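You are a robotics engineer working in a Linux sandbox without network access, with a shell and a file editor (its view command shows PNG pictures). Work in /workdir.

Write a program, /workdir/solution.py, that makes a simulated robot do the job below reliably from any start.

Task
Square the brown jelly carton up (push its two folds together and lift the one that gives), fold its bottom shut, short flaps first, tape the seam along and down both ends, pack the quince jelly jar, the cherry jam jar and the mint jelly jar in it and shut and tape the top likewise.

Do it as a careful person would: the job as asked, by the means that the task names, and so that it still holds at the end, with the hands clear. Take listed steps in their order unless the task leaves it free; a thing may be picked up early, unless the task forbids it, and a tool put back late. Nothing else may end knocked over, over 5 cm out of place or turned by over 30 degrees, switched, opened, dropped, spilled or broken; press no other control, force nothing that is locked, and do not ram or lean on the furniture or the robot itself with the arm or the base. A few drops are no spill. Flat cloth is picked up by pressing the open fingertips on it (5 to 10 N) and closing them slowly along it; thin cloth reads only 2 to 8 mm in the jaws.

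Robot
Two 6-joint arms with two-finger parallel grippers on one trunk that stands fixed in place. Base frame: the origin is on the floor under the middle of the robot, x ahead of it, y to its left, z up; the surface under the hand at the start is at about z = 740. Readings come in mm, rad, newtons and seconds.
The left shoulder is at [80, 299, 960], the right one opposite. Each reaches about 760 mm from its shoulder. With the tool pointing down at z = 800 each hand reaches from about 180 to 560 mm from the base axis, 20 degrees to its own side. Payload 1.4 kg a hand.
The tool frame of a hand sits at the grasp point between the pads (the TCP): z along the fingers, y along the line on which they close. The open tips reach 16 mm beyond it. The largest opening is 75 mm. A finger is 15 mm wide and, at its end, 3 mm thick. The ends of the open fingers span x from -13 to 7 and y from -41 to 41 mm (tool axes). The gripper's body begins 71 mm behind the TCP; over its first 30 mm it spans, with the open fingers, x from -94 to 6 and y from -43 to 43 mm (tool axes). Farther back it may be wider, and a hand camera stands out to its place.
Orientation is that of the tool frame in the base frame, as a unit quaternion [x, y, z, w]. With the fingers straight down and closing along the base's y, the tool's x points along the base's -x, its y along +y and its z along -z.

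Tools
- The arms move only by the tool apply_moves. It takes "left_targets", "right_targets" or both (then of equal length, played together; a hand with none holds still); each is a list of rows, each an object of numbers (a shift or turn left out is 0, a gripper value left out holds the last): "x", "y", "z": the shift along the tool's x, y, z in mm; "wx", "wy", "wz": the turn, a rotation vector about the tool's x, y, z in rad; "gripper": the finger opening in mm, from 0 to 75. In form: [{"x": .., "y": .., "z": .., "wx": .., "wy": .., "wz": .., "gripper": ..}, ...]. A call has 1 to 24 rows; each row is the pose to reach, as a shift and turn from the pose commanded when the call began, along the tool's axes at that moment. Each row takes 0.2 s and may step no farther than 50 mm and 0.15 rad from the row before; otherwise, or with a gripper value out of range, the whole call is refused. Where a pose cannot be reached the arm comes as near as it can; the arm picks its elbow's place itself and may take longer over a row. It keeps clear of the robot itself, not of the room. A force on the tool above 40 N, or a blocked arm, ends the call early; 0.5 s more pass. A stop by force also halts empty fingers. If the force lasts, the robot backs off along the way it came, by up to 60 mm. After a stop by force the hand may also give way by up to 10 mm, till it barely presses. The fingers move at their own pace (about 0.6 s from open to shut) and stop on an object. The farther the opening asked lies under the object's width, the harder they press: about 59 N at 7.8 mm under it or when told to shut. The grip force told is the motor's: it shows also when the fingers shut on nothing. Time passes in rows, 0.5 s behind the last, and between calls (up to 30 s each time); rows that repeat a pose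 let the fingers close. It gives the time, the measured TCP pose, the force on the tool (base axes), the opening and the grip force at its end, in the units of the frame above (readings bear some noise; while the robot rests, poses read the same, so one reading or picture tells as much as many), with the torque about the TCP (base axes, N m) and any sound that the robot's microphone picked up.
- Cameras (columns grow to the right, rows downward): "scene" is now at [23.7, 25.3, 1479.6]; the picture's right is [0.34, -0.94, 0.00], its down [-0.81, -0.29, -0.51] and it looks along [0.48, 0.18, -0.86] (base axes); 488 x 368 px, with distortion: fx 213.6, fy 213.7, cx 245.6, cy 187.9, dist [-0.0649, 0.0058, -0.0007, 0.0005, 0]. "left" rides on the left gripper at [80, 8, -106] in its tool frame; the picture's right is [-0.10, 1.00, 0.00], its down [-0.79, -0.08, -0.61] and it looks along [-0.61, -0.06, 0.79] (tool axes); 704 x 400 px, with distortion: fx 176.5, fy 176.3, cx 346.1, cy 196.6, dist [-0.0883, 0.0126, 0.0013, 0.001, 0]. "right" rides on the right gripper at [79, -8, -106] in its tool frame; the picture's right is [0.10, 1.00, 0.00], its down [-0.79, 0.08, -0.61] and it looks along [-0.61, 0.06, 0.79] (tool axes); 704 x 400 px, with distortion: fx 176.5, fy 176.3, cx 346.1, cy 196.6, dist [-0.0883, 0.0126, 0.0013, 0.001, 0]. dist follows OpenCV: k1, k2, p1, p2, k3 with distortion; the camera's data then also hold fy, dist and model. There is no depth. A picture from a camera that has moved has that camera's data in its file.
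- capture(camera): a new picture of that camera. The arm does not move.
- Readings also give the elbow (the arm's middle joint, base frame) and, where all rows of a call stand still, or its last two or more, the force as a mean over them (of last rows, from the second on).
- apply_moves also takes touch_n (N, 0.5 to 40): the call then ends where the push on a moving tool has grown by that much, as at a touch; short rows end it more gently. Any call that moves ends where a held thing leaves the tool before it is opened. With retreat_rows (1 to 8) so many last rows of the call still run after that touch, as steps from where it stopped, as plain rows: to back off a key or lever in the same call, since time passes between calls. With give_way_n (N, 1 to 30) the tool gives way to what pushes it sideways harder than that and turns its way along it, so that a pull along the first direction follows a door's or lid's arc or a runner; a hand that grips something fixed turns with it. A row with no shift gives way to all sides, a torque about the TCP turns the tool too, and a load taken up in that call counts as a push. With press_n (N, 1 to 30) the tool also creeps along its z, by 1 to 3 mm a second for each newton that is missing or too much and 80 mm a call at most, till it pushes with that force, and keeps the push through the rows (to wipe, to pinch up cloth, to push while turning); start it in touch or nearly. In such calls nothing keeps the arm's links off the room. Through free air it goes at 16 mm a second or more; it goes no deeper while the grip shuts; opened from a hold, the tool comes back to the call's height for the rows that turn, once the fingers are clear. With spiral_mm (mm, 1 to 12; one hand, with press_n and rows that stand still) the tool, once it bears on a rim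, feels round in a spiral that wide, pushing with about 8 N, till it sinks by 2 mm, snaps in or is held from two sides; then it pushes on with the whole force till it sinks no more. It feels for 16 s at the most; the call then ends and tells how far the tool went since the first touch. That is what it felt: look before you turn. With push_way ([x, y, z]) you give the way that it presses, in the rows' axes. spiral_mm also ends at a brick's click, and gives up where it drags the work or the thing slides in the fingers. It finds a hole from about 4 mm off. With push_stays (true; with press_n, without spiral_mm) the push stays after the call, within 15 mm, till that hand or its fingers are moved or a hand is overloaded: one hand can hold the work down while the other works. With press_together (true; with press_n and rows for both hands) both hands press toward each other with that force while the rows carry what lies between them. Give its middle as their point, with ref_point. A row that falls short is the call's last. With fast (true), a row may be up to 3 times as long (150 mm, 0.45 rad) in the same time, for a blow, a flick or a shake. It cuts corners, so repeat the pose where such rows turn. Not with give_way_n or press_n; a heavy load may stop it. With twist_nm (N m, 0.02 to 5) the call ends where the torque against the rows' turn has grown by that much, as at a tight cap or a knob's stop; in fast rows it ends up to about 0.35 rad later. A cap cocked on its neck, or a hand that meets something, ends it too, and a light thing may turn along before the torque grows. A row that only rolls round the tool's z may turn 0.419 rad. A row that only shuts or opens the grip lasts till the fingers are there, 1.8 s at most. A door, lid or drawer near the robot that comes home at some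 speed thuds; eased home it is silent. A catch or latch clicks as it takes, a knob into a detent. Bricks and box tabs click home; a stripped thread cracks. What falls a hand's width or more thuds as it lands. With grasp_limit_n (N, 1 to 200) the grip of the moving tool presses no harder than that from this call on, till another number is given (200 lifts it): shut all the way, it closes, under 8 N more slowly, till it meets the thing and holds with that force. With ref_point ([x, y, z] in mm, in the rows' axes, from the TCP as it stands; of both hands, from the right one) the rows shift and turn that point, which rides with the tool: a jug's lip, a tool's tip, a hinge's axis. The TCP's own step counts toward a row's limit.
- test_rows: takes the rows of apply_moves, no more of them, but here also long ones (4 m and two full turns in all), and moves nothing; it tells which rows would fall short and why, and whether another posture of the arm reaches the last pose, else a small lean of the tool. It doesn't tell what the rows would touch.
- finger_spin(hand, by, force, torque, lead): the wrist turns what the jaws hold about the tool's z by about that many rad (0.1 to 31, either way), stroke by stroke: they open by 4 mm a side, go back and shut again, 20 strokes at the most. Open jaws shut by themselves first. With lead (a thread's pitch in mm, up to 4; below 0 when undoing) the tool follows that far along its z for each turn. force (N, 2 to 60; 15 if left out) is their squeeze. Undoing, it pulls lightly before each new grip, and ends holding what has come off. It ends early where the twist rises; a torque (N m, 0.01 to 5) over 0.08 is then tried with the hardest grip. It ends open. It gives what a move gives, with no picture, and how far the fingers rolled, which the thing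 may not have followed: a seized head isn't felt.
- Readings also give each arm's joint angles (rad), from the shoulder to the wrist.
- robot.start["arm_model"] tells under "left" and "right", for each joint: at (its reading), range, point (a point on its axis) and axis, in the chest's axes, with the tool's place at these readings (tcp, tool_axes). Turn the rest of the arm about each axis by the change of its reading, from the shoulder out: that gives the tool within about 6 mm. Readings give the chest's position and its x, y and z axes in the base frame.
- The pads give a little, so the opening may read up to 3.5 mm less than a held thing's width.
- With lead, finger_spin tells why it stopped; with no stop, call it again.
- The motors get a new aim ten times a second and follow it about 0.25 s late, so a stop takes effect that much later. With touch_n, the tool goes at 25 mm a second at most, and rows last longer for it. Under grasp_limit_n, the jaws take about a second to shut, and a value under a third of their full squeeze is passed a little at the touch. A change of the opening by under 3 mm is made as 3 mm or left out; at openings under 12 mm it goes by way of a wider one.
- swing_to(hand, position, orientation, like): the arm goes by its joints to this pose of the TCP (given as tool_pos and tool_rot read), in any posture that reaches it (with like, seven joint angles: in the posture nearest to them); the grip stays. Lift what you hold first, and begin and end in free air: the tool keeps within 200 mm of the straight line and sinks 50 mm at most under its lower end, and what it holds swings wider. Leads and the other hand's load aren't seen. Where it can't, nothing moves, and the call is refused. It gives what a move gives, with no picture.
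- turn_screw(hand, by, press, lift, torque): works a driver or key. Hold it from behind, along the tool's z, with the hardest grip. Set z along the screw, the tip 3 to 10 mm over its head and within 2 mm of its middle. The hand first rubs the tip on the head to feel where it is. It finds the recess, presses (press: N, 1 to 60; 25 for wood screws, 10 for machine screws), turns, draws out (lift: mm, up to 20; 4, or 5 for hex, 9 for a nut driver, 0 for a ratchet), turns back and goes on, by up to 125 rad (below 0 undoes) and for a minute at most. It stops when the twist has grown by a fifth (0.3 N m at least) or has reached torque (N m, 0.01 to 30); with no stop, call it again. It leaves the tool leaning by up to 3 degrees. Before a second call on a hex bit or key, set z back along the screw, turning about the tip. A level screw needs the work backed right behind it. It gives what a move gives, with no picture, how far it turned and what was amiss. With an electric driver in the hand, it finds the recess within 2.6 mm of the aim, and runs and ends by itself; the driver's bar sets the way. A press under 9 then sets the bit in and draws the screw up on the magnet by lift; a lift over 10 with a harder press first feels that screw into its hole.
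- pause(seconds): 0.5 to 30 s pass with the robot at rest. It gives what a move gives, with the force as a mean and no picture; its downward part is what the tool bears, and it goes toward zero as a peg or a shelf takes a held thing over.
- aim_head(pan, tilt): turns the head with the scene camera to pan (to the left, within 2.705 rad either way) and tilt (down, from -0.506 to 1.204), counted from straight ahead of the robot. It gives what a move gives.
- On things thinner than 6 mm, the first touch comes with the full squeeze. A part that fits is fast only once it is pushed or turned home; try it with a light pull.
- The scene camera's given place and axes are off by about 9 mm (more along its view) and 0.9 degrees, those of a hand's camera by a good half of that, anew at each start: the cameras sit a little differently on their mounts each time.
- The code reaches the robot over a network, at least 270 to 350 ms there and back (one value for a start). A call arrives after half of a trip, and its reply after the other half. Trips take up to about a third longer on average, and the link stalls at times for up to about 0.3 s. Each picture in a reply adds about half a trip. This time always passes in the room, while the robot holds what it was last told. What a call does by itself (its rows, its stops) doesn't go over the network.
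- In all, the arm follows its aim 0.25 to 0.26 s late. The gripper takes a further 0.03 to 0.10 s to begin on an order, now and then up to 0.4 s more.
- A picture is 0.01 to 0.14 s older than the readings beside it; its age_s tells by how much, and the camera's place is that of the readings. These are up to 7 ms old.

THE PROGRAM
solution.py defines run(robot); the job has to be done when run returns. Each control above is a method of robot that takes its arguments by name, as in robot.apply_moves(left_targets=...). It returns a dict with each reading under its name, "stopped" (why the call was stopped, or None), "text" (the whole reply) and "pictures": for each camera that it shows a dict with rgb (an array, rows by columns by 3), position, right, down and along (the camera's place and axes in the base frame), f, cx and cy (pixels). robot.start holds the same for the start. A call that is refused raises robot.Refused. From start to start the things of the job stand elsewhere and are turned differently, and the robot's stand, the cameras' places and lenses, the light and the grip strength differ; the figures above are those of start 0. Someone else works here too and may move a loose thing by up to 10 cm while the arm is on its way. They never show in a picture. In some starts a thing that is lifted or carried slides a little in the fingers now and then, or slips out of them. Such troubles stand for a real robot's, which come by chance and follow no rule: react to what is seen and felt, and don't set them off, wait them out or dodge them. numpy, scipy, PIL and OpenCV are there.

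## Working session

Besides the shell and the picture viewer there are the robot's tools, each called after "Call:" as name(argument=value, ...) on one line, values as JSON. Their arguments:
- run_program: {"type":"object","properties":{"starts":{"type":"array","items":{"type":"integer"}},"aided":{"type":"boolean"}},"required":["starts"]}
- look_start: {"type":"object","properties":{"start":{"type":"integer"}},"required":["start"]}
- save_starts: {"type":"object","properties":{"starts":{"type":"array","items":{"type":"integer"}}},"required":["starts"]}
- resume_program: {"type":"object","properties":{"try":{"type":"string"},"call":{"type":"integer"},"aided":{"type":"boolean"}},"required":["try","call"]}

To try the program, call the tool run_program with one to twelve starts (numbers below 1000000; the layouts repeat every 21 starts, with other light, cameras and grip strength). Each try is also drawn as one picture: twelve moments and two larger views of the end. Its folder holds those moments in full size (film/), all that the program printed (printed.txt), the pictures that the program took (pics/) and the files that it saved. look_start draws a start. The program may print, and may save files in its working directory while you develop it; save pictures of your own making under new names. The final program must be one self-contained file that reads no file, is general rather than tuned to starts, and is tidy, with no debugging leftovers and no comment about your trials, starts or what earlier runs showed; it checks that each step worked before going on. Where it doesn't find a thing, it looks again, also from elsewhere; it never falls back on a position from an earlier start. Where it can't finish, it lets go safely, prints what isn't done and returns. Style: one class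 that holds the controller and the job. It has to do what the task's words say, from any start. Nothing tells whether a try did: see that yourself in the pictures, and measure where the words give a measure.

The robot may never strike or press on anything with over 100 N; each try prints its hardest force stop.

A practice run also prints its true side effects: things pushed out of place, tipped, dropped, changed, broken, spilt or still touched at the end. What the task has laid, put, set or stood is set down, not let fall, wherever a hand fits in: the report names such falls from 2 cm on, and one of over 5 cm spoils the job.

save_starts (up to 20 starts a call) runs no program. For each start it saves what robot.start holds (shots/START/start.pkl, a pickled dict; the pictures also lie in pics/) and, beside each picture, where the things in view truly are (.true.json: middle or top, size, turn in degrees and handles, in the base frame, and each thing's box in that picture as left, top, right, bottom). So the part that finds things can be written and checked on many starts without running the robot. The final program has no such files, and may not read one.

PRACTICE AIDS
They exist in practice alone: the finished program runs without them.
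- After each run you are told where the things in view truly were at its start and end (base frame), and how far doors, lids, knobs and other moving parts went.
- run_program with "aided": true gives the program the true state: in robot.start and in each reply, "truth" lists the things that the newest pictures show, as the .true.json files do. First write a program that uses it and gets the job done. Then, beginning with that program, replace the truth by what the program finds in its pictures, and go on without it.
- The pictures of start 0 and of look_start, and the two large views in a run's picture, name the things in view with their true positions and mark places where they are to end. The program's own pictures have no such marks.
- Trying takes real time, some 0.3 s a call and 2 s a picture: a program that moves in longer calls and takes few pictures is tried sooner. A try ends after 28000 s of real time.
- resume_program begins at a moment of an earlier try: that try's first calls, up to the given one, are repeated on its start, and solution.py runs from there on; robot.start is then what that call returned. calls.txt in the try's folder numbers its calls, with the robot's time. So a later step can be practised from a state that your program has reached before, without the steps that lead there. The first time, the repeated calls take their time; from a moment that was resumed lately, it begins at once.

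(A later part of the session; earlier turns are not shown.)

View /workdir/tmp/m.png

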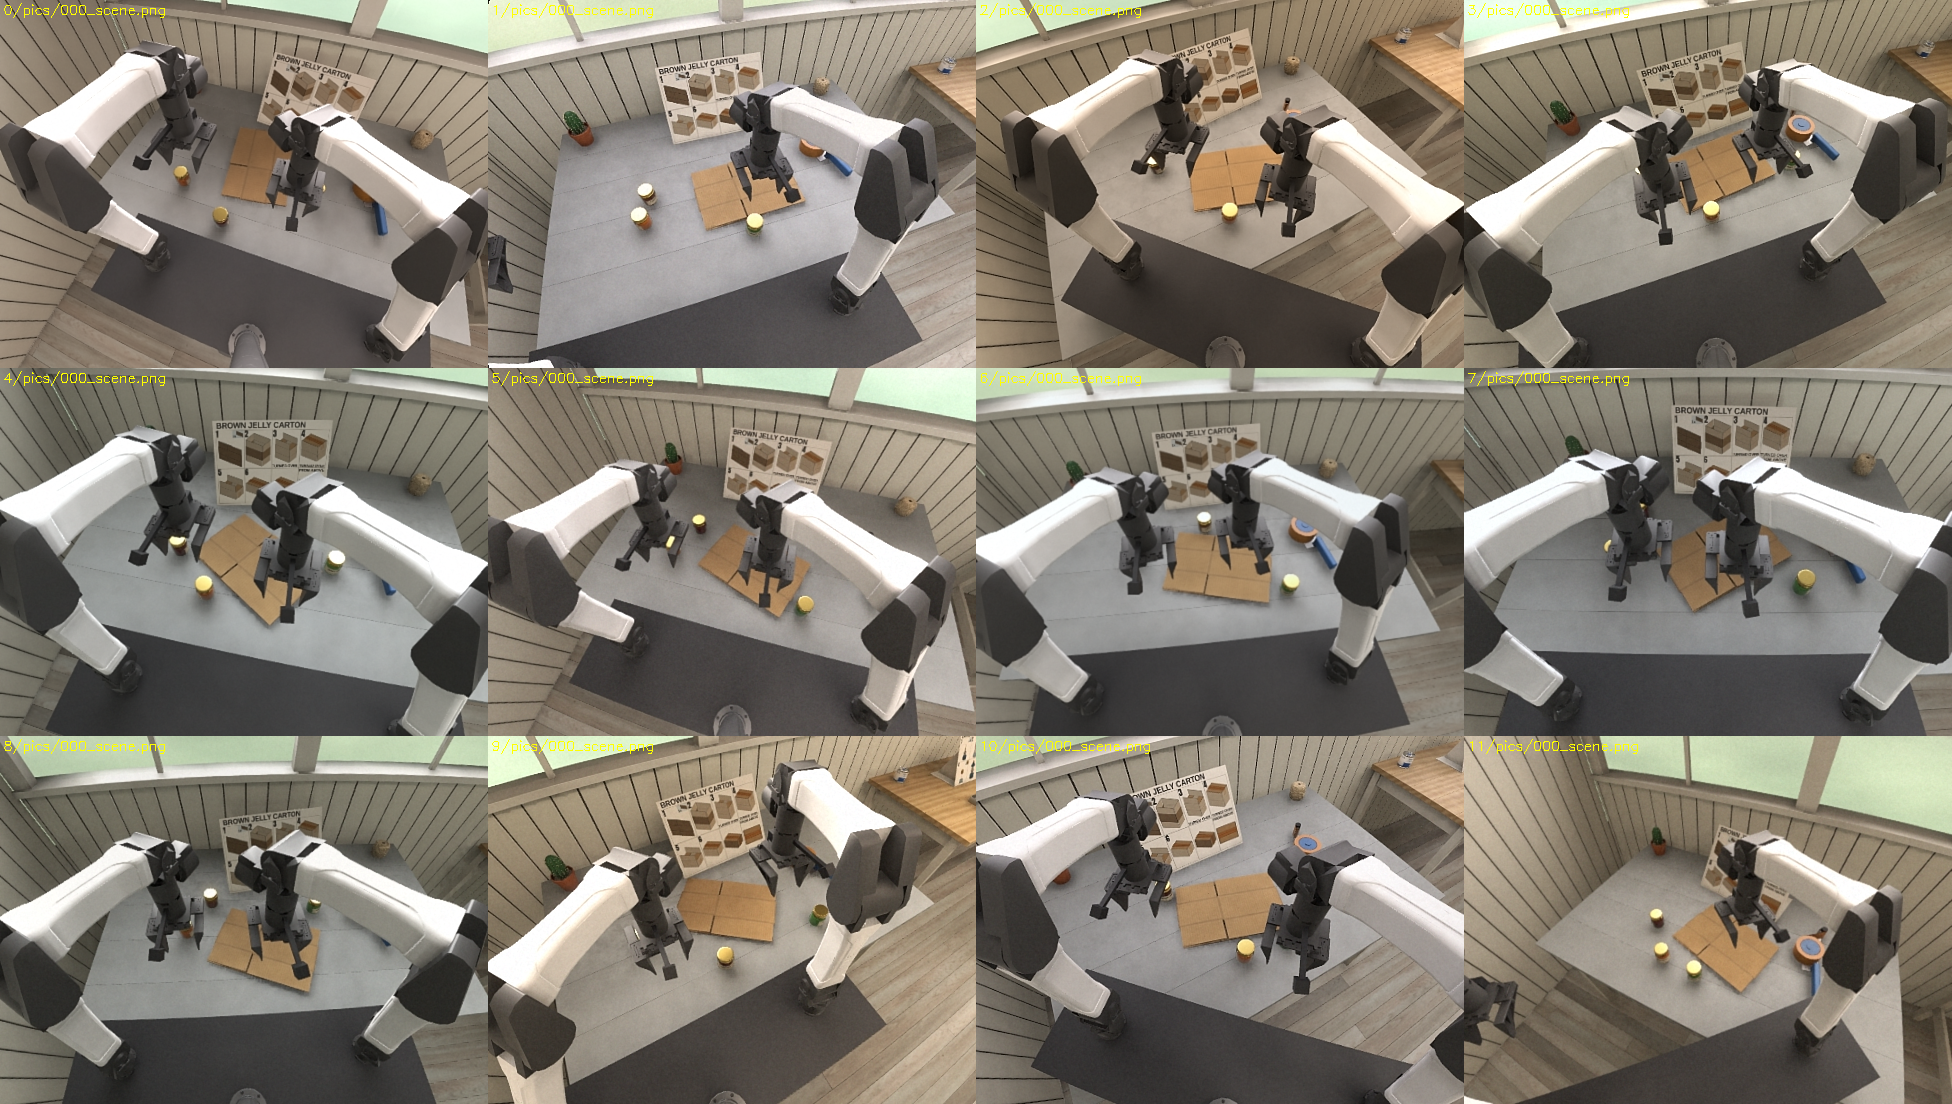

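```bash
cd /workdir; cat > solution.py <<'EOF'
import numpy as np, json
from scipy.spatial.transform import Rotation as Rot

def frame(z, y):
    z=np.array(z,float); z/=np.linalg.norm(z)
    y=np.array(y,float); y-=z*(y@z); y/=np.linalg.norm(y)
    return np.column_stack([np.cross(y,z),y,z])

class C:
    def __init__(s, robot):
        s.r=robot; s.last=robot.start
        s.cmd={h:(np.array(robot.start[h+'_tool_pos']),Rot.from_quat(robot.start[h+'_tool_rot']).as_matrix()) for h in('left','right')}
    def move(s,h,p,R,grip=None,**kw):
        while True:
            p0,R0=s.cmd[h]
            d=R0.T@(np.array(p)-p0); w=Rot.from_matrix(R0.T@R).as_rotvec()
            n=int(max(1,np.ceil(np.linalg.norm(d)/40),np.ceil(np.linalg.norm(w)/0.13)))
            m=min(n,24)
            rows=[dict(zip(['x','y','z','wx','wy','wz'],map(float,np.r_[d,w]*(i+1)/n))) for i in range(m)]
            if grip is not None: rows[0]['gripper']=grip
            s.last=s.r.apply_moves(**{h+'_targets':rows},**kw)
            s.cmd[h]=(p0+R0@d*m/n,R0@Rot.from_rotvec(w*m/n).as_matrix())
            print(s.last['text']); print('CMD',s.cmd[h][0], Rot.from_matrix(s.cmd[h][1]).as_quat(), list(s.last['pictures']))
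            if m==n: break

def run(robot):
    print([a for a in dir(robot) if not a.startswith('_')])
    print(json.dumps(robot.start.get('truth')))
    c=C(robot)
    c.move('left',[520,130,950],frame([0.35,0,-1],[0,1,0]))
    r=robot.capture(camera='left'); print(r.keys()); print(r['text']); print(json.dumps(r.get('truth')))
    c.move('left',[640,100,850],frame([0.7,0,-1],[0,1,0]))
    r=robot.capture(camera='left')
    c.move('left',[300,400,1000],frame([0,0,-1],[0,1,0]))
    c.move('right',[480,-420,900],frame([-0.3,0,-1],[0,1,0]))
    r=robot.capture(camera='right'); print(json.dumps(r.get('truth')))
    c.move('right',[560,-400,860],frame([-0.5,0,-1],[0,1,0]))
    r=robot.capture(camera='right')
    c.move('right',[200,-450,1000],frame([0,0,-1],[0,1,0]))
    robot.aim_head(pan=0,tilt=0.8)
    r=robot.capture(camera='scene'); print(json.dumps(r.get('truth')))
EOF
```

```text
(no output)
```

Call:
run_program(starts=[6], aided=true)

```text
start 6: the program ran to its end; ended at 16 s after 12 calls; force stops 0; side effects: none; picture: runs/003_start6/film.png
truly, at the start (base frame, mm): quince jelly jar middle [517.0, 249.0, 776.0], turned 7.0 degrees; brown jelly carton inside top [435.0, 36.0, 818.0], turned -104.0 degrees; cherry jam jar middle [635.0, -6.0, 776.0], turned -33.0 degrees; mint jelly jar middle [336.0, -267.0, 776.0], turned -78.0 degrees; brown jelly carton back bottom flap middle [356.0, -99.0, 751.0], turned to 0.0 degrees (shut 90.0, open 0.0); brown jelly carton left bottom flap middle [404.0, 80.0, 748.0], turned to 0.0 degrees (shut 90.0, open 0.0); brown jelly carton back wall middle [442.0, -121.0, 751.0], turned to 178.0 degrees (shut 90.0, open 0.0); brown jelly carton front bottom flap middle [392.0, 46.0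, 742.0], turned to 0.0 degrees (shut 90.0, open 0.0); brown jelly carton left wall middle [487.0, 59.0, 748.0], turned to 2.0 degrees (shut 90.0, open 0.0); brown jelly carton back top flap middle [528.0, -142.0, 751.0], turned to 0.0 degrees (shut 90.0, open 0.0); brown jelly carton left top flap middle [569.0, 38.0, 748.0], turned to 0.0 degrees (shut 90.0, open 0.0); blue tape gun middle [539.0, -406.0, 769.0], turned 10.0 degrees
truly, at the end (base frame, mm): brown jelly carton middle [478.0, 25.0, 742.0], turned -104.0 degrees; quince jelly jar middle [517.0, 249.0, 776.0], turned 7.0 degrees; brown jelly carton inside top [435.0, 36.0, 818.0], turned -104.0 degrees; cherry jam jar middle [635.0, -6.0, 776.0], turned -33.0 degrees; mint jelly jar middle [336.0, -267.0, 776.0], turned -78.0 degrees; brown jelly carton back bottom flap middle [356.0, -99.0, 751.0], turned to 0.0 degrees (shut 90.0, open 0.0); brown jelly carton left bottom flap middle [404.0, 80.0, 748.0], turned to 0.0 degrees (shut 90.0, open 0.0); brown jelly carton back wall middle [442.0, -121.0, 751.0], turned to 178.0 degrees (shut 90.0, open 0.0); brown jelly carton front bottom flap middle [392.0, 46.0, 742.0], turned to 0.0 degrees (shut 90.0, open 0.0)
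truly, parts that move: brown jelly carton back bottom flap turns from 90 (shut) to 0 (open) degrees: 0 at the start, 0 to 0 on the way, 0 at the end; brown jelly carton left bottom flap turns from 90 (shut) to 0 (open) degrees: 0 at the start, 0 to 0 on the way, 0 at the end; brown jelly carton back wall turns from 90 (shut) to 0 (open) degrees: 178 at the start, 178 to 178 on the way, 178 at the end; brown jelly carton front bottom flap turns from 90 (shut) to 0 (open) degrees: 0 at the start, 0 to 0 on the way, 0 at the end; brown jelly carton left wall turns from 90 (shut) to 0 (open) degrees: 2 at the start, 2 to 2 on the way, 2 at the end; brown jelly carton back top flap turns from 90 (shut) to 0 (open) degrees: 0 at the start, 0 to 0 on the way, 0 at the end; brown jelly carton left top flap turns from 90 (shut) to 0 (open) degrees: 0 at the start, 0 to 0 on the way, 0 at the end; brown jelly carton front top flap turns from 90 (shut) to 0 (open) degrees: 0 at the start, 0 to 0 on the way, 0 at the end
, 1.491, -0.539]
right_elbow: [-69.0, -223.2, 1162.2]
right hand out of reach, approached as far as the arm can: row 8 (row 8: the arm would meet the robot's body; short by 14.0 mm and 0.017 rad)
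right joints allow a turn about the tool's z of: [0.524, 0.0]
chest position: [-0.0, -0.1, 960.1]
chest axes: [[1.0, 0.0, 0.0], [0.0, 1.0, 0.0], [0.0, 0.0, 1.0]]
head pan, tilt: [-0.101, 0.99]
CMD [ 200. -450. 1000.] [-8.18697119e-20  1.00000000e+00 -1.27867283e-20 -2.62904586e-17] []
[{"name": "brown jelly carton", "centre": [478.0, 25.0, 742.0], "size": [220.0, 101.0, 4.0], "yaw": -104.0, "tilt": 0, "foot_top_z": [740.0, 743.0]}, {"name": "quince jelly jar", "centre": [517.0, 249.0, 776.0], "size": [54.0, 54.0, 72.0], "yaw": 7.0, "tilt": 0, "foot_top_z": [740.0, 812.0]}, {"name": "brown jelly carton inside", "top": [435.0, 36.0, 818.0], "size": [208.0, 138.0], "yaw": -104.0}, {"name": "cherry jam jar", "centre": [635.0, -6.0, 776.0], "size": [54.0, 54.0, 72.0], "yaw": -33.0, "tilt": 0, "foot_top_z": [740.0, 812.0]}, {"name": "mint jelly jar", "centre": [336.0, -267.0, 776.0], "size": [54.0, 54.0, 72.0], "yaw": -78.0, "tilt": 0, "foot_top_z": [740.0, 812.0]}, {"name": "brown jelly carton right bottom flap", "centre": [351.0, -134.0, 744.0], "handles": [[328.0, -104.0, 744.0]], "moves": "turns", "axis": [0.24, 0.97, -0.03], "pivot": [388.0, -143.0, 744.0], "now": -0.0, "shut_open": [90.0, 0.0]}, {"name": "brown jelly carton back bottom flap", "centre": [356.0, -99.0, 751.0], "handles": [[318.0, -126.0, 751.0]], "moves": "turns", "axis": [-0.24, -0.97, 0.0], "pivot": [393.0, -108.0, 751.0], "now": 0.0, "shut_open": [90.0, 0.0]}, {"name": "brown jelly carton right wall", "centre": [433.0, -155.0, 744.0], "moves": "turns", "axis": [-0.97, 0.24, 0.0], "pivot": [451.0, -82.0, 743.0], "now": 2.0, "shut_open": [90.0, 0.0]}, {"name": "brown jelly carton left bottom flap", "centre": [404.0, 80.0, 748.0], "handles": [[369.0, 63.0, 749.0]], "moves": "turns", "axis": [-0.24, -0.97,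 0.03], "pivot": [441.0, 70.0, 748.0], "now": 0.0, "shut_open": [90.0, 0.0]}, {"name": "brown jelly carton back wall", "centre": [442.0, -121.0, 751.0], "moves": "turns", "axis": [-0.97, 0.24, 0.0], "pivot": [415.0, -227.0, 749.0], "now": 178.0, "shut_open": [90.0, 0.0]}, {"name": "brown jelly carton front bottom flap", "centre": [392.0, 46.0, 742.0], "handles": [[372.0, 88.0, 742.0]], "moves": "turns", "axis": [0.24, 0.97, 0.0], "pivot": [429.0, 37.0, 742.0], "now": 0.0, "shut_open": [90.0, 0.0]}]
```

```bash
cd /workdir; R=runs/003_start6; ls $R $R/pics $R/film; cat $R/calls.txt; head -c 7000 $R/printed.txt | cut -c1-400
```

```text
runs/003_start6:
calls.txt
film
film.png
pics
printed.txt
solution.py

runs/003_start6/film:
00_0s.png
01_0s.png
02_8s.png
03_8s.png
04_8s.png
05_14s.png
06_14s.png
07_16s.png
08_16s.png
09_16s.png
10_16s.png
11_16s.png

runs/003_start6/pics:
000_left.json
000_left.png
000_right.json
000_right.png
000_scene.json
000_scene.png
002_left.json
002_left.png
004_left.json
004_left.png
008_right.json
008_right.png
010_right.json
010_right.png
014_scene.json
014_scene.png
1 1.9 s apply_moves
2 2.2 s capture
3 4.0 s apply_moves
4 4.4 s capture
5 7.8 s apply_moves
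6 10.0 s apply_moves
7 10.3 s capture
8 11.5 s apply_moves
9 11.8 s capture
10 14.4 s apply_moves
11 15.9 s aim_head
12 16.2 s capture
['Refused', 'start']
[{"name": "quince jelly jar", "centre": [517.0, 249.0, 776.0], "size": [54.0, 54.0, 72.0], "yaw": 7.0, "tilt": 0, "foot_top_z": [740.0, 812.0]}, {"name": "brown jelly carton inside", "top": [435.0, 36.0, 818.0], "size": [208.0, 138.0], "yaw": -104.0}, {"name": "cherry jam jar", "centre": [635.0, -6.0, 776.0], "size": [54.0, 54.0, 72.0], "yaw": -33.0, "tilt": 0, "foot_top_z": [740.0, 812.0]}, {"nam
clock: 1.9
left_tool_pos: [516.4, 130.1, 949.8]
left_tool_rot: [0.001, 0.987, -0.002, 0.162]
left_ft_force: [-10.6, 3.2, -4.8]
left_moment: [-0.07, -0.06, 0.03]
left_grip_width: 74.9
left_finger_force: 0.0
left_joint angles: [0.365, 0.775, 0.0, 0.864, 1.194, 1.682, 0.344]
left_elbow: [250.9, 227.0, 1149.0]
right_tool_pos: [320.4, -95.9, 976.3]
right_tool_rot: [0.001, 1.0, 0.003, 0.001]
right_ft_force: [-0.7, 0.6, -0.3]
right_moment: [-0.02, -0.05, -0.02]
right_grip_width: 74.9
right_finger_force: 0.1
right_joint angles: [0.588, 0.36, 0.0, 1.412, 1.363, 1.566, 0.59]
right_elbow: [153.8, -237.0, 1207.0]
left joints allow a turn about the tool's z of: [2.443, -1.745]
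chest position: [-0.0, -0.1, 960.1]
chest axes: [[1.0, 0.0, 0.0], [0.0, 1.0, 0.0], [0.0, 0.0, 1.0]]
head pan, tilt: [-0.101, 0.99]
CMD [520. 130. 950.] [2.39621485e-19 9.85864686e-01 3.84346649e-19 1.67543492e-01] []
dict_keys(['stopped', 'text', 'taken', 'truth', 'pictures'])
taken
[{"name": "quince jelly jar", "centre": [517.0, 249.0, 776.0], "size": [54.0, 54.0, 72.0], "yaw": 7.0, "tilt": 0, "foot_top_z": [740.0, 812.0]}, {"name": "brown jelly carton inside", "top": [435.0, 36.0, 818.0], "size": [208.0, 138.0], "yaw": -104.0}, {"name": "cherry jam jar", "centre": [635.0, -6.0, 776.0], "size": [54.0, 54.0, 72.0], "yaw": -33.0, "tilt": 0, "foot_top_z": [740.0, 812.0]}, {"nam
clock: 4.0
left_tool_pos: [639.7, 99.6, 854.7]
left_tool_rot: [-0.001, 0.953, -0.003, 0.302]
left_ft_force: [-4.4, 1.2, 0.7]
left_moment: [0.0, 0.1, 0.05]
left_grip_width: 74.9
left_finger_force: 0.2
left_joint angles: [0.367, 1.182, 0.0, 0.56, 0.817, 1.773, 0.307]
left_elbow: [307.1, 205.0, 1059.8]
right_tool_pos: [320.3, -95.6, 976.4]
right_tool_rot: [0.001, 1.0, 0.004, 0.001]
right_ft_force: [1.1, 0.0, -0.7]
right_moment: [0.02, 0.02, -0.03]
right_grip_width: 74.9
right_finger_force: 0.1
right_joint angles: [0.59, 0.36, 0.0, 1.412, 1.363, 1.566, 0.59]
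right_elbow: [153.8, -237.0, 1207.0]
left joints allow a turn about the tool's z of: [2.443, -1.745]
chest position: [-0.0, -0.1, 960.1]
chest axes: [[1.0, 0.0, 0.0], [0.0, 1.0, 0.0], [0.0, 0.0, 1.0]]
head pan, tilt: [-0.101, 0.99]
CMD [640. 100. 850.] [ 1.36068716e-19  9.53737889e-01 -9.49845444e-20  3.00639385e-01] []
clock: 7.8
left_tool_pos: [297.6, 400.2, 995.9]
left_tool_rot: [-0.002, 1.0, -0.002, -0.002]
left_ft_force: [-2.3, -1.3, -3.2]
left_moment: [-0.01, -0.09, 0.01]
left_grip_width: 74.9
left_finger_force: 0.1
left_joint angle
```

View /workdir/runs/003_start6/film.png

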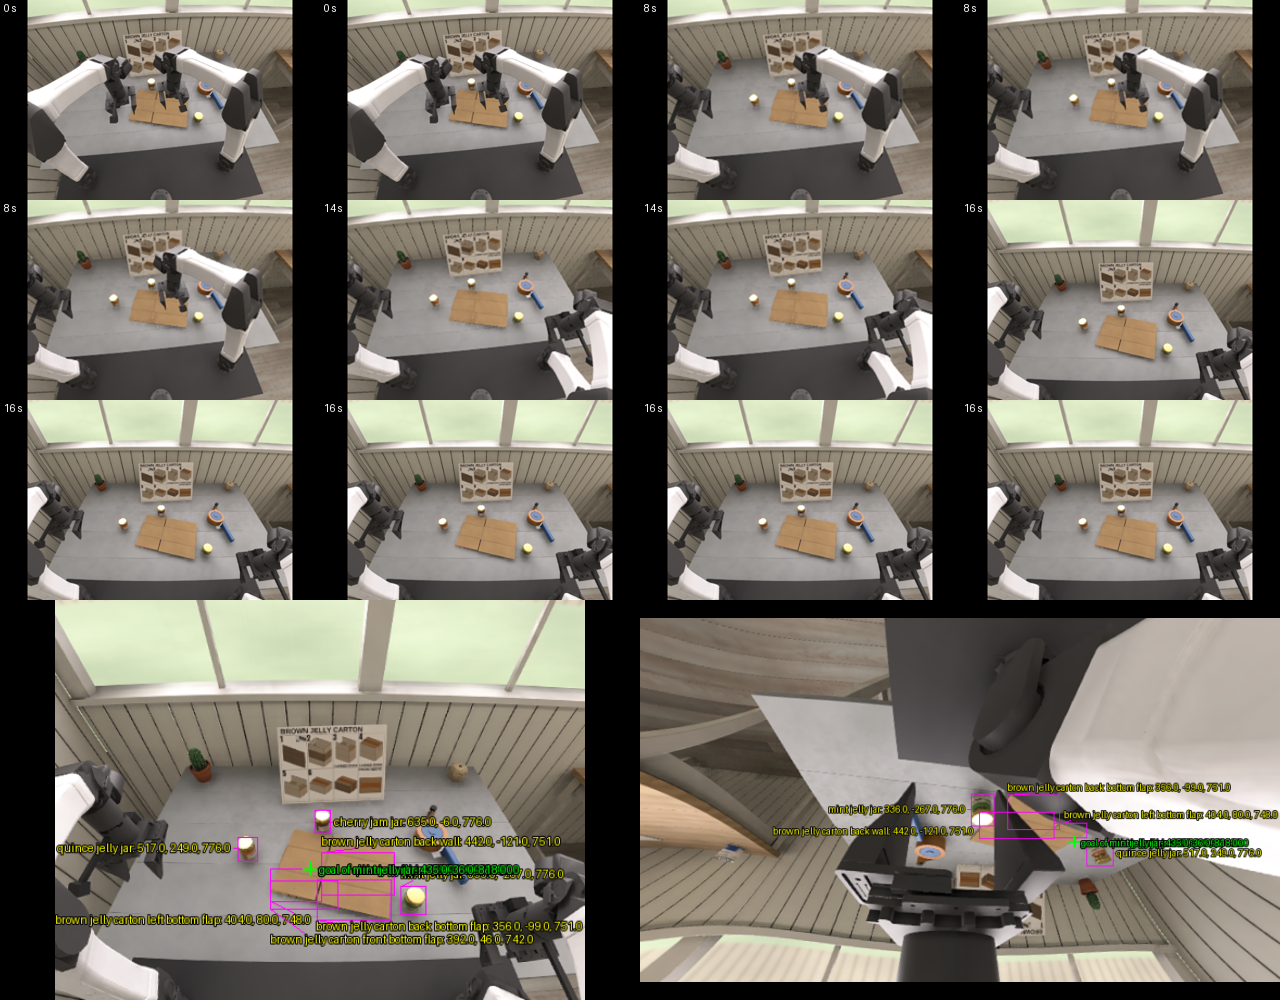

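```bash
cd /workdir; R=runs/003_start6; python3 - <<'EOF'
import cv2, numpy as np
R='/workdir/runs/003_start6/pics/'
ims=[cv2.rotate(cv2.imread(R+n+'.png'),cv2.ROTATE_180) for n in ['002_left','004_left','008_right','010_right']]
ims=[cv2.resize(i,None,fx=1.4,fy=1.4,interpolation=cv2.INTER_CUBIC) for i in ims]
cv2.imwrite('/workdir/tmp/m.png',np.vstack([np.hstack(ims[:2]),np.hstack(ims[2:])]))
EOF
```

```text
(no output)
```

View /workdir/tmp/m.png

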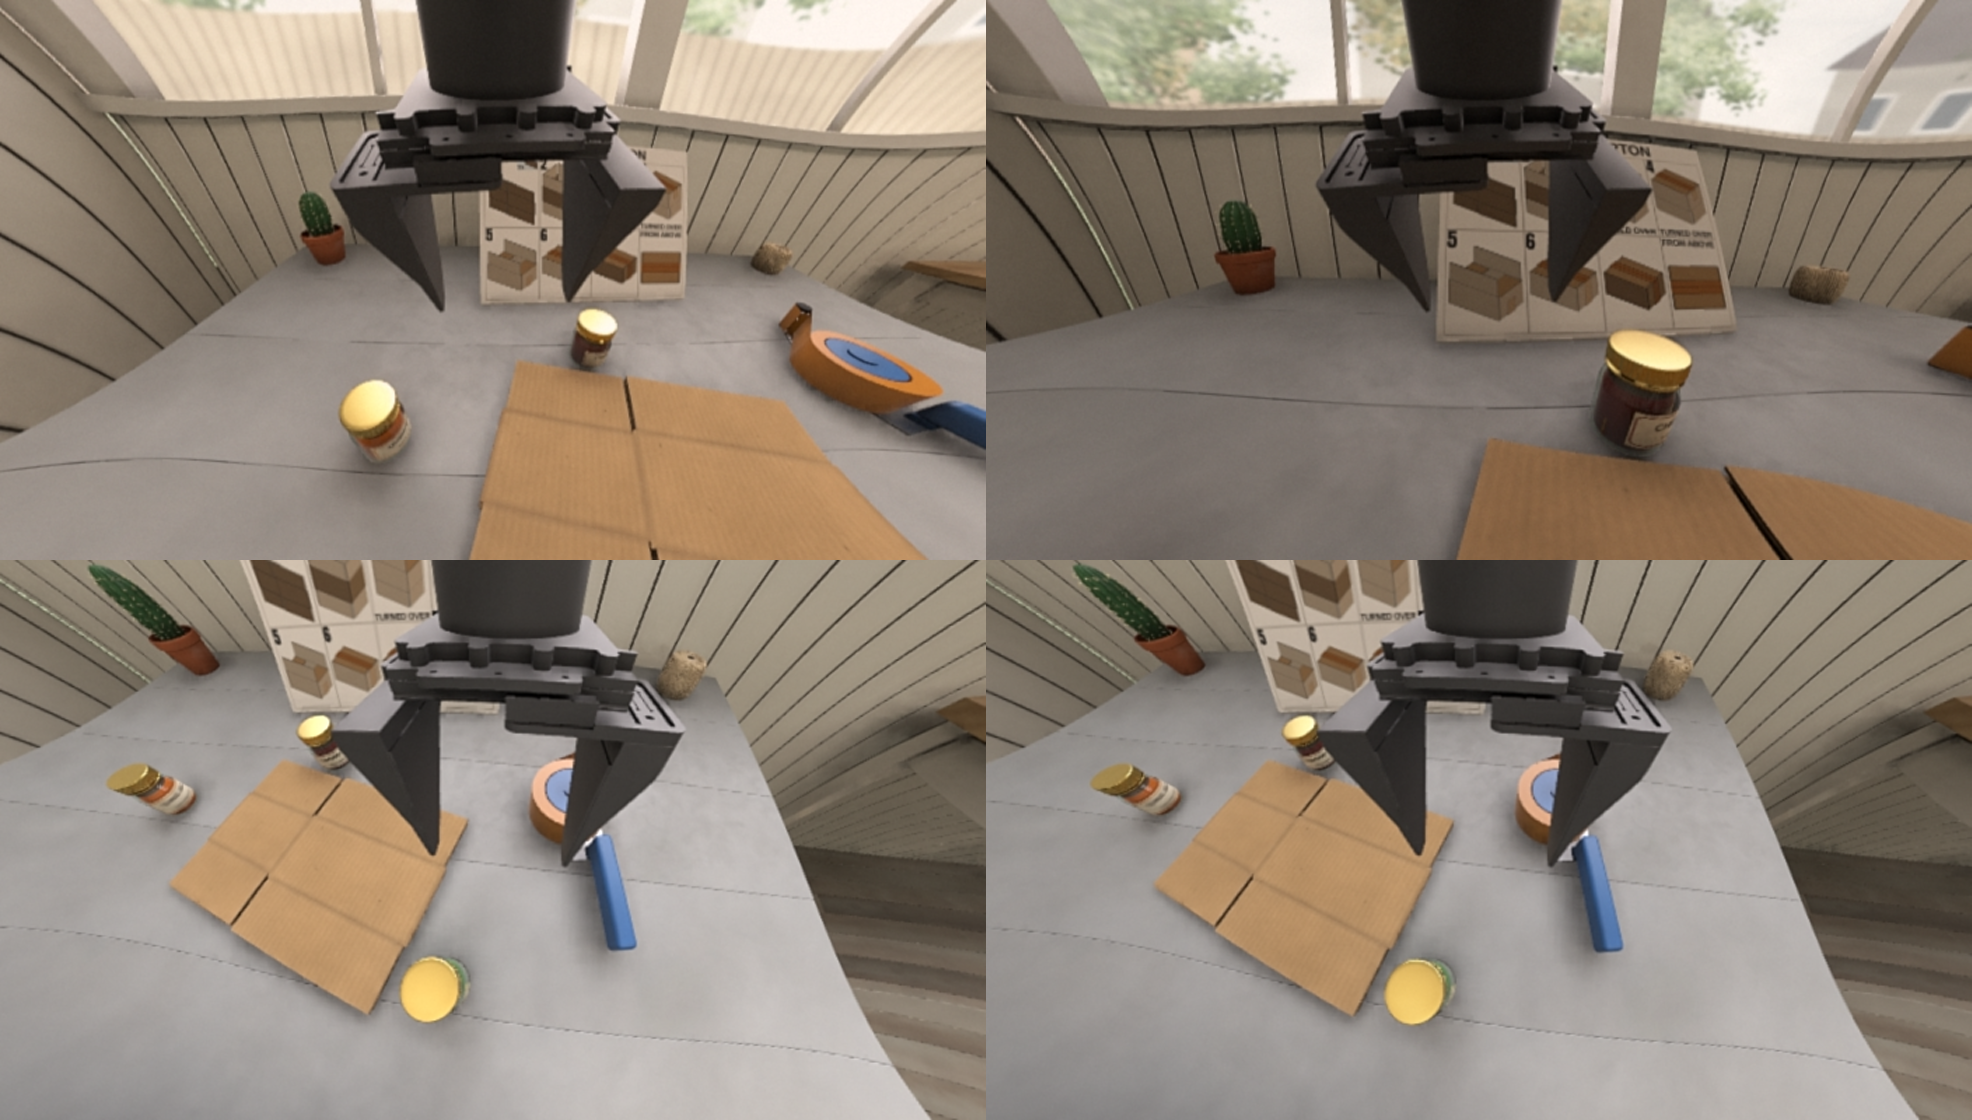

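```bash
cd /workdir; mkdir -p dev; cat > dev/kin.py <<'EOF'
import numpy as np
from scipy.spatial.transform import Rotation as Rot

def unit(v):
    v=np.asarray(v,float); return v/np.linalg.norm(v)
def frame(z, y):
    z=unit(z); y=np.array(y,float); y=unit(y-z*(y@z))
    return np.column_stack([np.cross(y,z),y,z])
def rot(axis,deg):
    return Rot.from_rotvec(unit(axis)*np.radians(deg)).as_matrix()

def fk_model(m,q):
    p=np.array(m['tcp'],float); R=np.array(m['tool_axes'],float).T
    for i in reversed(range(7)):
        a=np.array(m['axis'][i],float)
        if not a.any(): continue
        T=Rot.from_rotvec(a/np.linalg.norm(a)*(q[i]-m['at'][i])).as_matrix(); o=np.array(m['point'][i])
        p=o+T@(p-o); R=T@R
    return p+[0,0,960.1],R

LO=np.array([-2.583,-1.536,0.035,-1.536,0.035,-2.059]); HI=np.array([3.019,2.059,3.054,1.536,3.107,2.059])
def ik(hand,p,R):
    """joint angles and margin to the limits (negative = out of reach)"""
    s=1 if hand=='left' else -1
    W=np.asarray(p,float)-166.2*R[:,2]-44.2*R[:,0]-[60,300*s,960.1]
    az=np.arctan2(W[1],W[0]); r=np.array([np.cos(az),np.sin(az),0]); n=np.array([-r[1],r[0],0])
    z=R[:,2]
    pitch=np.arctan2(z@r,z[2])%(2*np.pi)
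    d=np.sin(pitch)*r+np.cos(pitch)*np.array([0,0,1.])
    yaw=np.arcsin(np.clip(z@n,-1,1))
    P=np.array([W@r-20,W[2]])-74*np.array([np.sin(pitch),np.cos(pitch)])
    L1,L2=264.,np.hypot(245,60); D=np.linalg.norm(P)
    c=(D*D-L1*L1-L2*L2)/(2*L1*L2)
    e=np.arccos(np.clip(c,-1,1))
    q2=np.arctan2(P[0],P[1])-np.arctan2(L2*np.sin(e),L1+L2*np.cos(e))
    q3=e+np.arctan2(60,245)
    q4=pitch-q2-q3
    a5=np.cross(d,n)
    x0=-a5*-1
    x0=np.cross(n,d); y0=np.cross(z,x0)
    roll=np.arctan2(R[:,0]@y0,R[:,0]@x0)
    q=np.array([-s*az,q2,q3,q4,np.pi/2+s*yaw,-s*roll])
    m=min((q-LO).min(),(HI-q).min(),e-0.0 if c<=1 else (L1+L2-D)/100)
    return q,m
if __name__=='__main__':
    import pickle
    s=pickle.load(open('/workdir/shots/0/start.pkl','rb'))
    rng=np.random.default_rng(0)
    for h in('left','right'):
        m=s['arm_model'][h]
        for k in range(4):
            q=np.array(m['at'])+rng.uniform(-.5,.5,7); q[2]=0
            p,R=fk_model(m,q)
            print(np.delete(q,2).round(3), ik(h,p,R)[0].round(3))
EOF
python3 dev/kin.py; python3 -c "
import pkgutil; print(sorted(m.name for m in pkgutil.iter_modules() if 'site-packages' in str(m.module_finder)))"; sed -n '/right hand out/p' runs/003_start6/printed.txt
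```

```text
[ 0.201 -0.258  1.157  1.844  1.988  0.171] [ 0.201 -0.258  1.157  1.843  1.988  0.17 ]
[ 0.294  0.015  1.956  1.033  1.933 -0.403] [ 0.294  0.016  1.956  1.033  1.933 -0.402]
[ 0.294 -0.353  1.682  1.33   1.498 -0.408] [ 0.294 -0.352  1.682  1.33   1.498 -0.408]
[-0.312  0.142  1.756  1.414  2.073  0.545] [-0.312  0.143  1.756  1.414  2.073  0.544]
[1.045 0.631 1.131 1.049 1.788 0.882] [1.044 0.631 1.13  1.049 1.788 0.881]
[0.669 0.466 1.676 1.271 1.638 0.678] [0.669 0.467 1.675 1.271 1.639 0.678]
[0.953 0.318 1.632 1.141 1.69  0.44 ] [0.953 0.319 1.631 1.141 1.69  0.44 ]
[1.192 0.767 1.618 0.972 1.403 0.507] [1.191 0.768 1.617 0.972 1.403 0.506]
['OpenGL', 'PIL', 'absl', 'etils', 'fsspec', 'glfw', 'importlib_resources', 'mujoco', 'numpy', 'scipy', 'typing_extensions', 'zipp']
right hand out of reach, approached as far as the arm can: row 7 (row 7: joint 4 at its end (1 is at the shoulder); short by 6.0 mm and 0.017 rad)
right hand out of reach, approached as far as the arm can: row 1 (row 1: joint 4 at its end (1 is at the shoulder); short by 28.0 mm and 0.052 rad)
right hand out of reach, approached as far as the arm can: row 8 (row 8: the arm would meet the robot's body; short by 14.0 mm and 0.017 rad)
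```

```bash
cd /workdir; cat > dev/base.py <<'EOF'
import json, pickle
class Base:
    def __init__(s, robot):
        s.r=robot; s.last=robot.start; s.n=0
        s.logf=open('log.txt','w')
        s.cmd={h:(np.array(robot.start[h+'_tool_pos']),Rot.from_quat(robot.start[h+'_tool_rot']).as_matrix()) for h in('left','right')}
    def log(s,*a):
        print(*a,file=s.logf,flush=True)
    def meas(s,h):
        return np.array(s.last[h+'_tool_pos']),Rot.from_quat(s.last[h+'_tool_rot']).as_matrix()
    def report(s,hs):
        t=s.last['text']
        extra=[l for l in t.split('\n') if not l.startswith(('left_','right_','chest','head','clock')) and 'joints allow' not in l]
        for h in hs:
            p,R=s.meas(h); pc,Rc=s.cmd[h]
            s.log('t%.1f'%s.last['clock'],h,'cmd',pc.round(1),'err',(p-pc).round(1),np.degrees(Rot.from_matrix(R@Rc.T).as_rotvec()).round(1),'F',s.last[h+'_ft_force'],'M',s.last[h+'_moment'],'g',s.last[h+'_grip_width'],s.last[h+'_finger_force'])
        if extra or s.last['stopped']: s.log('   !!',s.last['stopped'],extra)
    def path(s,paths,step=40,astep=0.13,**kw):
        """paths: hand -> list of (p,R,grip) waypoints of equal length"""
        hs=list(paths); cur={h:s.cmd[h] for h in hs}; dense={h:[] for h in hs}
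        for k in range(len(paths[hs[0]])):
            n=1
            for h in hs:
                p,R,g=paths[h][k]
                n=max(n,np.ceil(np.linalg.norm(np.array(p)-cur[h][0])/step),np.ceil(Rot.from_matrix(cur[h][1].T@R).magnitude()/astep))
            n=int(n)
            for h in hs:
                p,R,g=paths[h][k]; p=np.array(p,float); p0,R0=cur[h]; w=Rot.from_matrix(R0.T@R).as_rotvec()
                for i in range(1,n+1):
                    dense[h].append((p0+(p-p0)*i/n,R0@Rot.from_rotvec(w*i/n).as_matrix(),g))
                cur[h]=(p,R)
        N=len(dense[hs[0]])
        for a in range(0,N,24):
            args={}
            for h in hs:
                p0,R0=s.cmd[h]; rows=[]
                for p,R,g in dense[h][a:a+24]:
                    row=dict(zip(['x','y','z','wx','wy','wz'],map(float,np.r_[R0.T@(p-p0),Rot.from_matrix(R0.T@R).as_rotvec()])))
                    if g is not None: row['gripper']=float(g)
                    rows.append(row)
                args[h+'_targets']=rows
            s.last=s.r.apply_moves(**args,**kw)
            for h in hs: s.cmd[h]=dense[h][a:a+24][-1][:2]
            s.report(hs)
            if s.last['stopped'] or 'out of reach' in s.last['text']:
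                for h in hs: s.cmd[h]=s.meas(h)
                return False
        return True
    def move(s,h,p,R=None,g=None,**kw):
        return s.path({h:[(p,s.cmd[h][1] if R is None else R,g)]},**kw)
    def grip(s,h,g,**kw):
        return s.path({h:[(*s.cmd[h],g)]*2},**kw)
    def look(s,cam):
        r=s.r.capture(camera=cam)
        s.truth={t['name'].replace('brown jelly carton ','') :t for t in r.get('truth',[])}
        return r['pictures'][cam]
    def angles(s):
        s.log('  ANG',{k:t['now'] for k,t in s.truth.items() if 'now' in t},[(t['centre'],t['yaw'],t['tilt']) for k,t in s.truth.items() if k=='brown jelly carton'])
EOF
cat > mk.sh <<'EOF'
#!/bin/bash
# mk.sh exp.py : build solution.py from the dev base and an experiment
cd /workdir; (sed '/^if __name__/,$d' dev/kin.py; cat dev/base.py; cat "$@") > solution.py; python3 -m py_compile solution.py
EOF
chmod +x mk.sh
cat > dev/e1.py <<'EOF'
def run(robot):
    import os
    c=Base(robot)
    c.log(os.getcwd(), os.path.exists('/workdir/dev/kin.py'))
    c.move('right',[330,-400,980],frame([0,0,-1],[0,1,0]))
    c.move('left',[600,120,960],frame([1,0,-0.4],[0,1,0]))
    c.move('left',[740,70,950],frame([1,0,-0.5],[0,1,0])); c.look('left')
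    c.move('left',[740,70,1020],frame([1,0,-0.1],[0,1,0])); c.look('left')
    c.move('left',[745,20,980],frame([1,-0.3,-0.1],[0,1,0])); c.look('left')
    c.move('left',[400,300,1000],frame([0.3,0,-1],[0,1,0]))
    c.move('right',[520,-400,900],frame([0.2,0,-1],[0,1,0])); c.look('right')
    c.move('right',[640,-390,850],frame([0.5,0,-1],[0,1,0])); c.look('right')
    c.move('right',[720,-390,850],frame([0.7,0,-1],[0,1,0])); c.look('right')
    c.move('right',[600,-390,850],frame([0.5,0,-1],[0,1,0])@rot([0,0,1],80)); c.look('right')
    c.move('right',[600,-390,850],frame([0.5,0,-1],[0,1,0])); 
    c.move('right',[600,-390,850],frame([0.5,0,-1],[0,1,0])@rot([0,0,1],-80)); c.look('right')
EOF
./mk.sh dev/e1.py
```

```text
(no output)
```

Call:
run_program(starts=[6], aided=true)

```text
start 6: the program ran to its end; ended at 31 s after 20 calls; force stops 0; side effects: none; picture: runs/004_start6/film.png
truly, at the start (base frame, mm): quince jelly jar middle [517.0, 249.0, 776.0], turned 7.0 degrees; brown jelly carton inside top [435.0, 36.0, 818.0], turned -104.0 degrees; cherry jam jar middle [635.0, -6.0, 776.0], turned -33.0 degrees; mint jelly jar middle [336.0, -267.0, 776.0], turned -78.0 degrees; brown jelly carton back bottom flap middle [356.0, -99.0, 751.0], turned to 0.0 degrees (shut 90.0, open 0.0); brown jelly carton left bottom flap middle [404.0, 80.0, 748.0], turned to 0.0 degrees (shut 90.0, open 0.0); brown jelly carton back wall middle [442.0, -121.0, 751.0], turned to 178.0 degrees (shut 90.0, open 0.0); brown jelly carton front bottom flap middle [392.0, 46.0, 742.0], turned to 0.0 degrees (shut 90.0, open 0.0); brown jelly carton left wall middle [487.0, 59.0, 748.0], turned to 2.0 degrees (shut 90.0, open 0.0); brown jelly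 carton back top flap middle [528.0, -142.0, 751.0], turned to 0.0 degrees (shut 90.0, open 0.0); brown jelly carton left top flap middle [569.0, 38.0, 748.0], turned to 0.0 degrees (shut 90.0, open 0.0); blue tape gun middle [539.0, -406.0, 769.0], turned 10.0 degrees
truly, at the end (base frame, mm): quince jelly jar middle [517.0, 249.0, 776.0], turned 7.0 degrees; brown jelly carton inside top [435.0, 36.0, 818.0], turned -104.0 degrees; cherry jam jar middle [635.0, -6.0, 776.0], turned -33.0 degrees; mint jelly jar middle [336.0, -267.0, 776.0], turned -78.0 degrees; blue tape gun middle [539.0, -406.0, 769.0], turned 10.0 degrees; brown jelly carton back top flap middle [528.0, -142.0, 751.0], turned to 0.0 degrees (shut 90.0, open 0.0); brown jelly carton right wall middle [433.0, -155.0, 744.0], turned to 2.0 degrees (shut 90.0, open 0.0); brown jelly carton back wall middle [442.0, -121.0, 751.0], turned to 178.0 degrees (shut 90.0, open 0.0); brown jelly carton left bottom flap middle [404.0, 80.0, 748.0], turned to 0.0 degrees (shut 90.0, open 0.0); brown jelly carton left wall middle [487.0, 59.0, 748.0], turned to 2.0 degrees (shut 90.0, open 0.0); brown jelly carton front bottom flap middle [392.0, 46.0, 742.0], turned to 0.0 degrees (shut 90.0, open 0.0); brown jelly carton right bottom flap middle [351.0, -134.0, 744.0], turned to -0.0 degrees (shut 90.0, open 0.0); brown jelly carton back bottom flap middle [356.0, -99.0, 751.0], turned to 0.0 degrees (shut 90.0, open 0.0); brown jelly carton left top flap middle [569.0, 38.0, 748.0], turned to 0.0 degrees (shut 90.0, open 0.0); ball of twine middle [920.0, -620.0, 775.0], turned -90.0 degrees; brown jelly carton front top flap middle [564.0, 3.0, 742.0], turned to 0.0 degrees (shut 90.0, open 0.0)
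truly, parts that move: brown jelly carton back bottom flap turns from 90 (shut) to 0 (open) degrees: 0 at the start, 0 to 0 on the way, 0 at the end; brown jelly carton left bottom flap turns from 90 (shut) to 0 (open) degrees: 0 at the start, 0 to 0 on the way, 0 at the end; brown jelly carton back wall turns from 90 (shut) to 0 (open) degrees: 178 at the start, 178 to 178 on the way, 178 at the end; brown jelly carton front bottom flap turns from 90 (shut) to 0 (open) degrees: 0 at the start, 0 to 0 on the way, 0 at the end; brown jelly carton left wall turns from 90 (shut) to 0 (open) degrees: 2 at the start, 2 to 2 on the way, 2 at the end; brown jelly carton back top flap turns from 90 (shut) to 0 (open) degrees: 0 at the start, 0 to 0 on the way, 0 at the end; brown jelly carton left top flap turns from 90 (shut) to 0 (open) degrees: 0 at the start, 0 to 0 on the way, 0 at the end; brown jelly carton right top flap turns from 90 (shut) to 0 (open) degrees: -0 at the start, -0 to -0 on the way, -0 at the end
```

```bash
cd /workdir; cat > v.py <<'EOF'
#!/usr/bin/env python3
"""v.py run cols scale name[:x0,y0,x1,y1] ...  (hand pictures are turned by 180 degrees; crop applies after turning)"""
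import sys,glob,cv2,numpy as np
run=sorted(glob.glob('/workdir/runs/%s*'%sys.argv[1]))[-1] if sys.argv[1]!='L' else sorted(glob.glob('/workdir/runs/*'),key=lambda x:int(x.split('/')[-1].split('_')[0]))[-1]
cols=int(sys.argv[2]); sc=float(sys.argv[3]); ims=[]
for a in sys.argv[4:]:
    n,_,crop=a.partition(':')
    for f in sorted(glob.glob(run+'/pics/'+n+'*.png')) or sorted(glob.glob(run+'/'+n+'*.png')):
        if '000_' in f and n.startswith('*'): continue
        i=cv2.imread(f)
        if '/pics/' in f and 'scene' not in f: i=cv2.rotate(i,cv2.ROTATE_180)
        if crop:
            x0,y0,x1,y1=map(int,crop.split(',')); i=i[y0:y1,x0:x1]
        i=cv2.resize(i,None,fx=sc,fy=sc,interpolation=cv2.INTER_CUBIC if sc>1 else cv2.INTER_AREA)
        cv2.putText(i,f.split('/')[-1][:-4],(3,14),cv2.FONT_HERSHEY_SIMPLEX,0.5,(0,255,255),1)
        ims.append(i)
h=max(i.shape[0] for i in ims); w=max(i.shape[1] for i in ims); rows=(len(ims)+cols-1)//cols
M=np.zeros((rows*h,min(cols,len(ims))*w,3),np.uint8)
for k,i in enumerate(ims):
    r,c=divmod(k,cols); M[r*h:r*h+i.shape[0],c*w:c*w+i.shape[1]]=i
cv2.imwrite('/workdir/tmp/m.png',M); print(run,len(ims),M.shape)
EOF
chmod +x v.py; cat runs/004_start6/log.txt; ls runs/004_start6/pics/*.png | xargs -n1 basename | tr '\n' ' '; ./v.py 004 3 0.9 '*'
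```

```text
/workdir/runs/004_start6 True
t2.3 right cmd [ 330. -400.  980.] err [-0.2 -1.3 -3.1] [-0.2 -0.1 -0.1] F [-4.0, 1.6, -2.0] M [-0.04, 0.0, -0.04] g 74.9 0.1
t5.2 left cmd [600. 120. 960.] err [-0.3  1.2  3.2] [-0.2 -0.  -0.4] F [-1.3, 0.5, 0.4] M [-0.01, 0.06, 0.02] g 74.9 0.1
t6.9 left cmd [740.  70. 950.] err [-14.3   6.4 -10.9] [ 0.9  0.8 -0.2] F [1.4, -0.4, 0.1] M [0.03, 0.07, 0.03] g 74.9 0.0
   !! None ['left hand out of reach, approached as far as the arm can: row 4 (row 4: the arm is stretched; short by 12.0 mm and 0.0 rad)']
t8.8 left cmd [ 740.   70. 1020.] err [ 2.6  2.1 11.5] [-1.2 -1.3 -0. ] F [-9.7, 4.4, -1.1] M [-0.07, -0.03, 0.01] g 74.9 0.0
t10.8 left cmd [745.  20. 980.] err [ 2.1  2.2 10.9] [-0.9 -0.9  0.7] F [-1.6, 0.8, 0.8] M [-0.03, 0.04, 0.11] g 74.9 0.2
t14.4 left cmd [ 400.  300. 1000.] err [ 2.1 -3.8 -0.7] [-1.1 -0.8  0.2] F [-2.6, -0.1, -2.8] M [0.01, -0.12, 0.05] g 74.9 0.0
t16.6 right cmd [ 520. -400.  900.] err [-1.8 -5.1  2.2] [-0.2 -0.2 -0. ] F [7.2, -0.9, 0.6] M [-0.04, 0.06, -0.01] g 74.9 0.0
t18.7 right cmd [ 640. -390.  850.] err [ 2.  -2.   5.7] [-0.2 -0.8 -0.2] F [-7.7, 0.7, -0.4] M [-0.06, -0.11, 0.01] g 74.9 0.1
t20.3 right cmd [ 720. -390.  850.] err [-74.6  -0.7   3.2] [-0.1  7.2 -0.1] F [-1.4, 0.6, 0.7] M [-0.02, -0.02, 0.03] g 74.9 0.1
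   !! None ["right hand out of reach, approached as far as the arm can: row 1 (row 1: the arm can't take that pose from this posture; short by 36.0 mm and 0.052 rad)"]
t23.8 right cmd [ 600. -390.  850.] err [-1.7  3.1 -8.4] [0.2 1.2 0.4] F [1.9, 0.3, -2.2] M [-0.05, -0.02, -0.05] g 74.9 0.1
t27.3 right cmd [ 600. -390.  850.] err [-1.7  0.4 -4.5] [ 0.5  0.7 -0.2] F [-8.0, 1.6, -1.7] M [0.0, -0.07, -0.06] g 74.9 0.1
t30.4 right cmd [ 600. -390.  850.] err [-1.4  1.2 -7.8] [ 0.4  1.1 -0.1] F [3.0, 0.1, 0.3] M [0.07, 0.0, -0.03] g 74.9 0.0
000_left.png 000_right.png 000_scene.png 005_left.png 007_left.png 010_left.png 014_right.png 016_right.png 018_right.png 021_right.png 025_right.png /workdir/runs/004_start6 8 (1080, 1902, 3)
```

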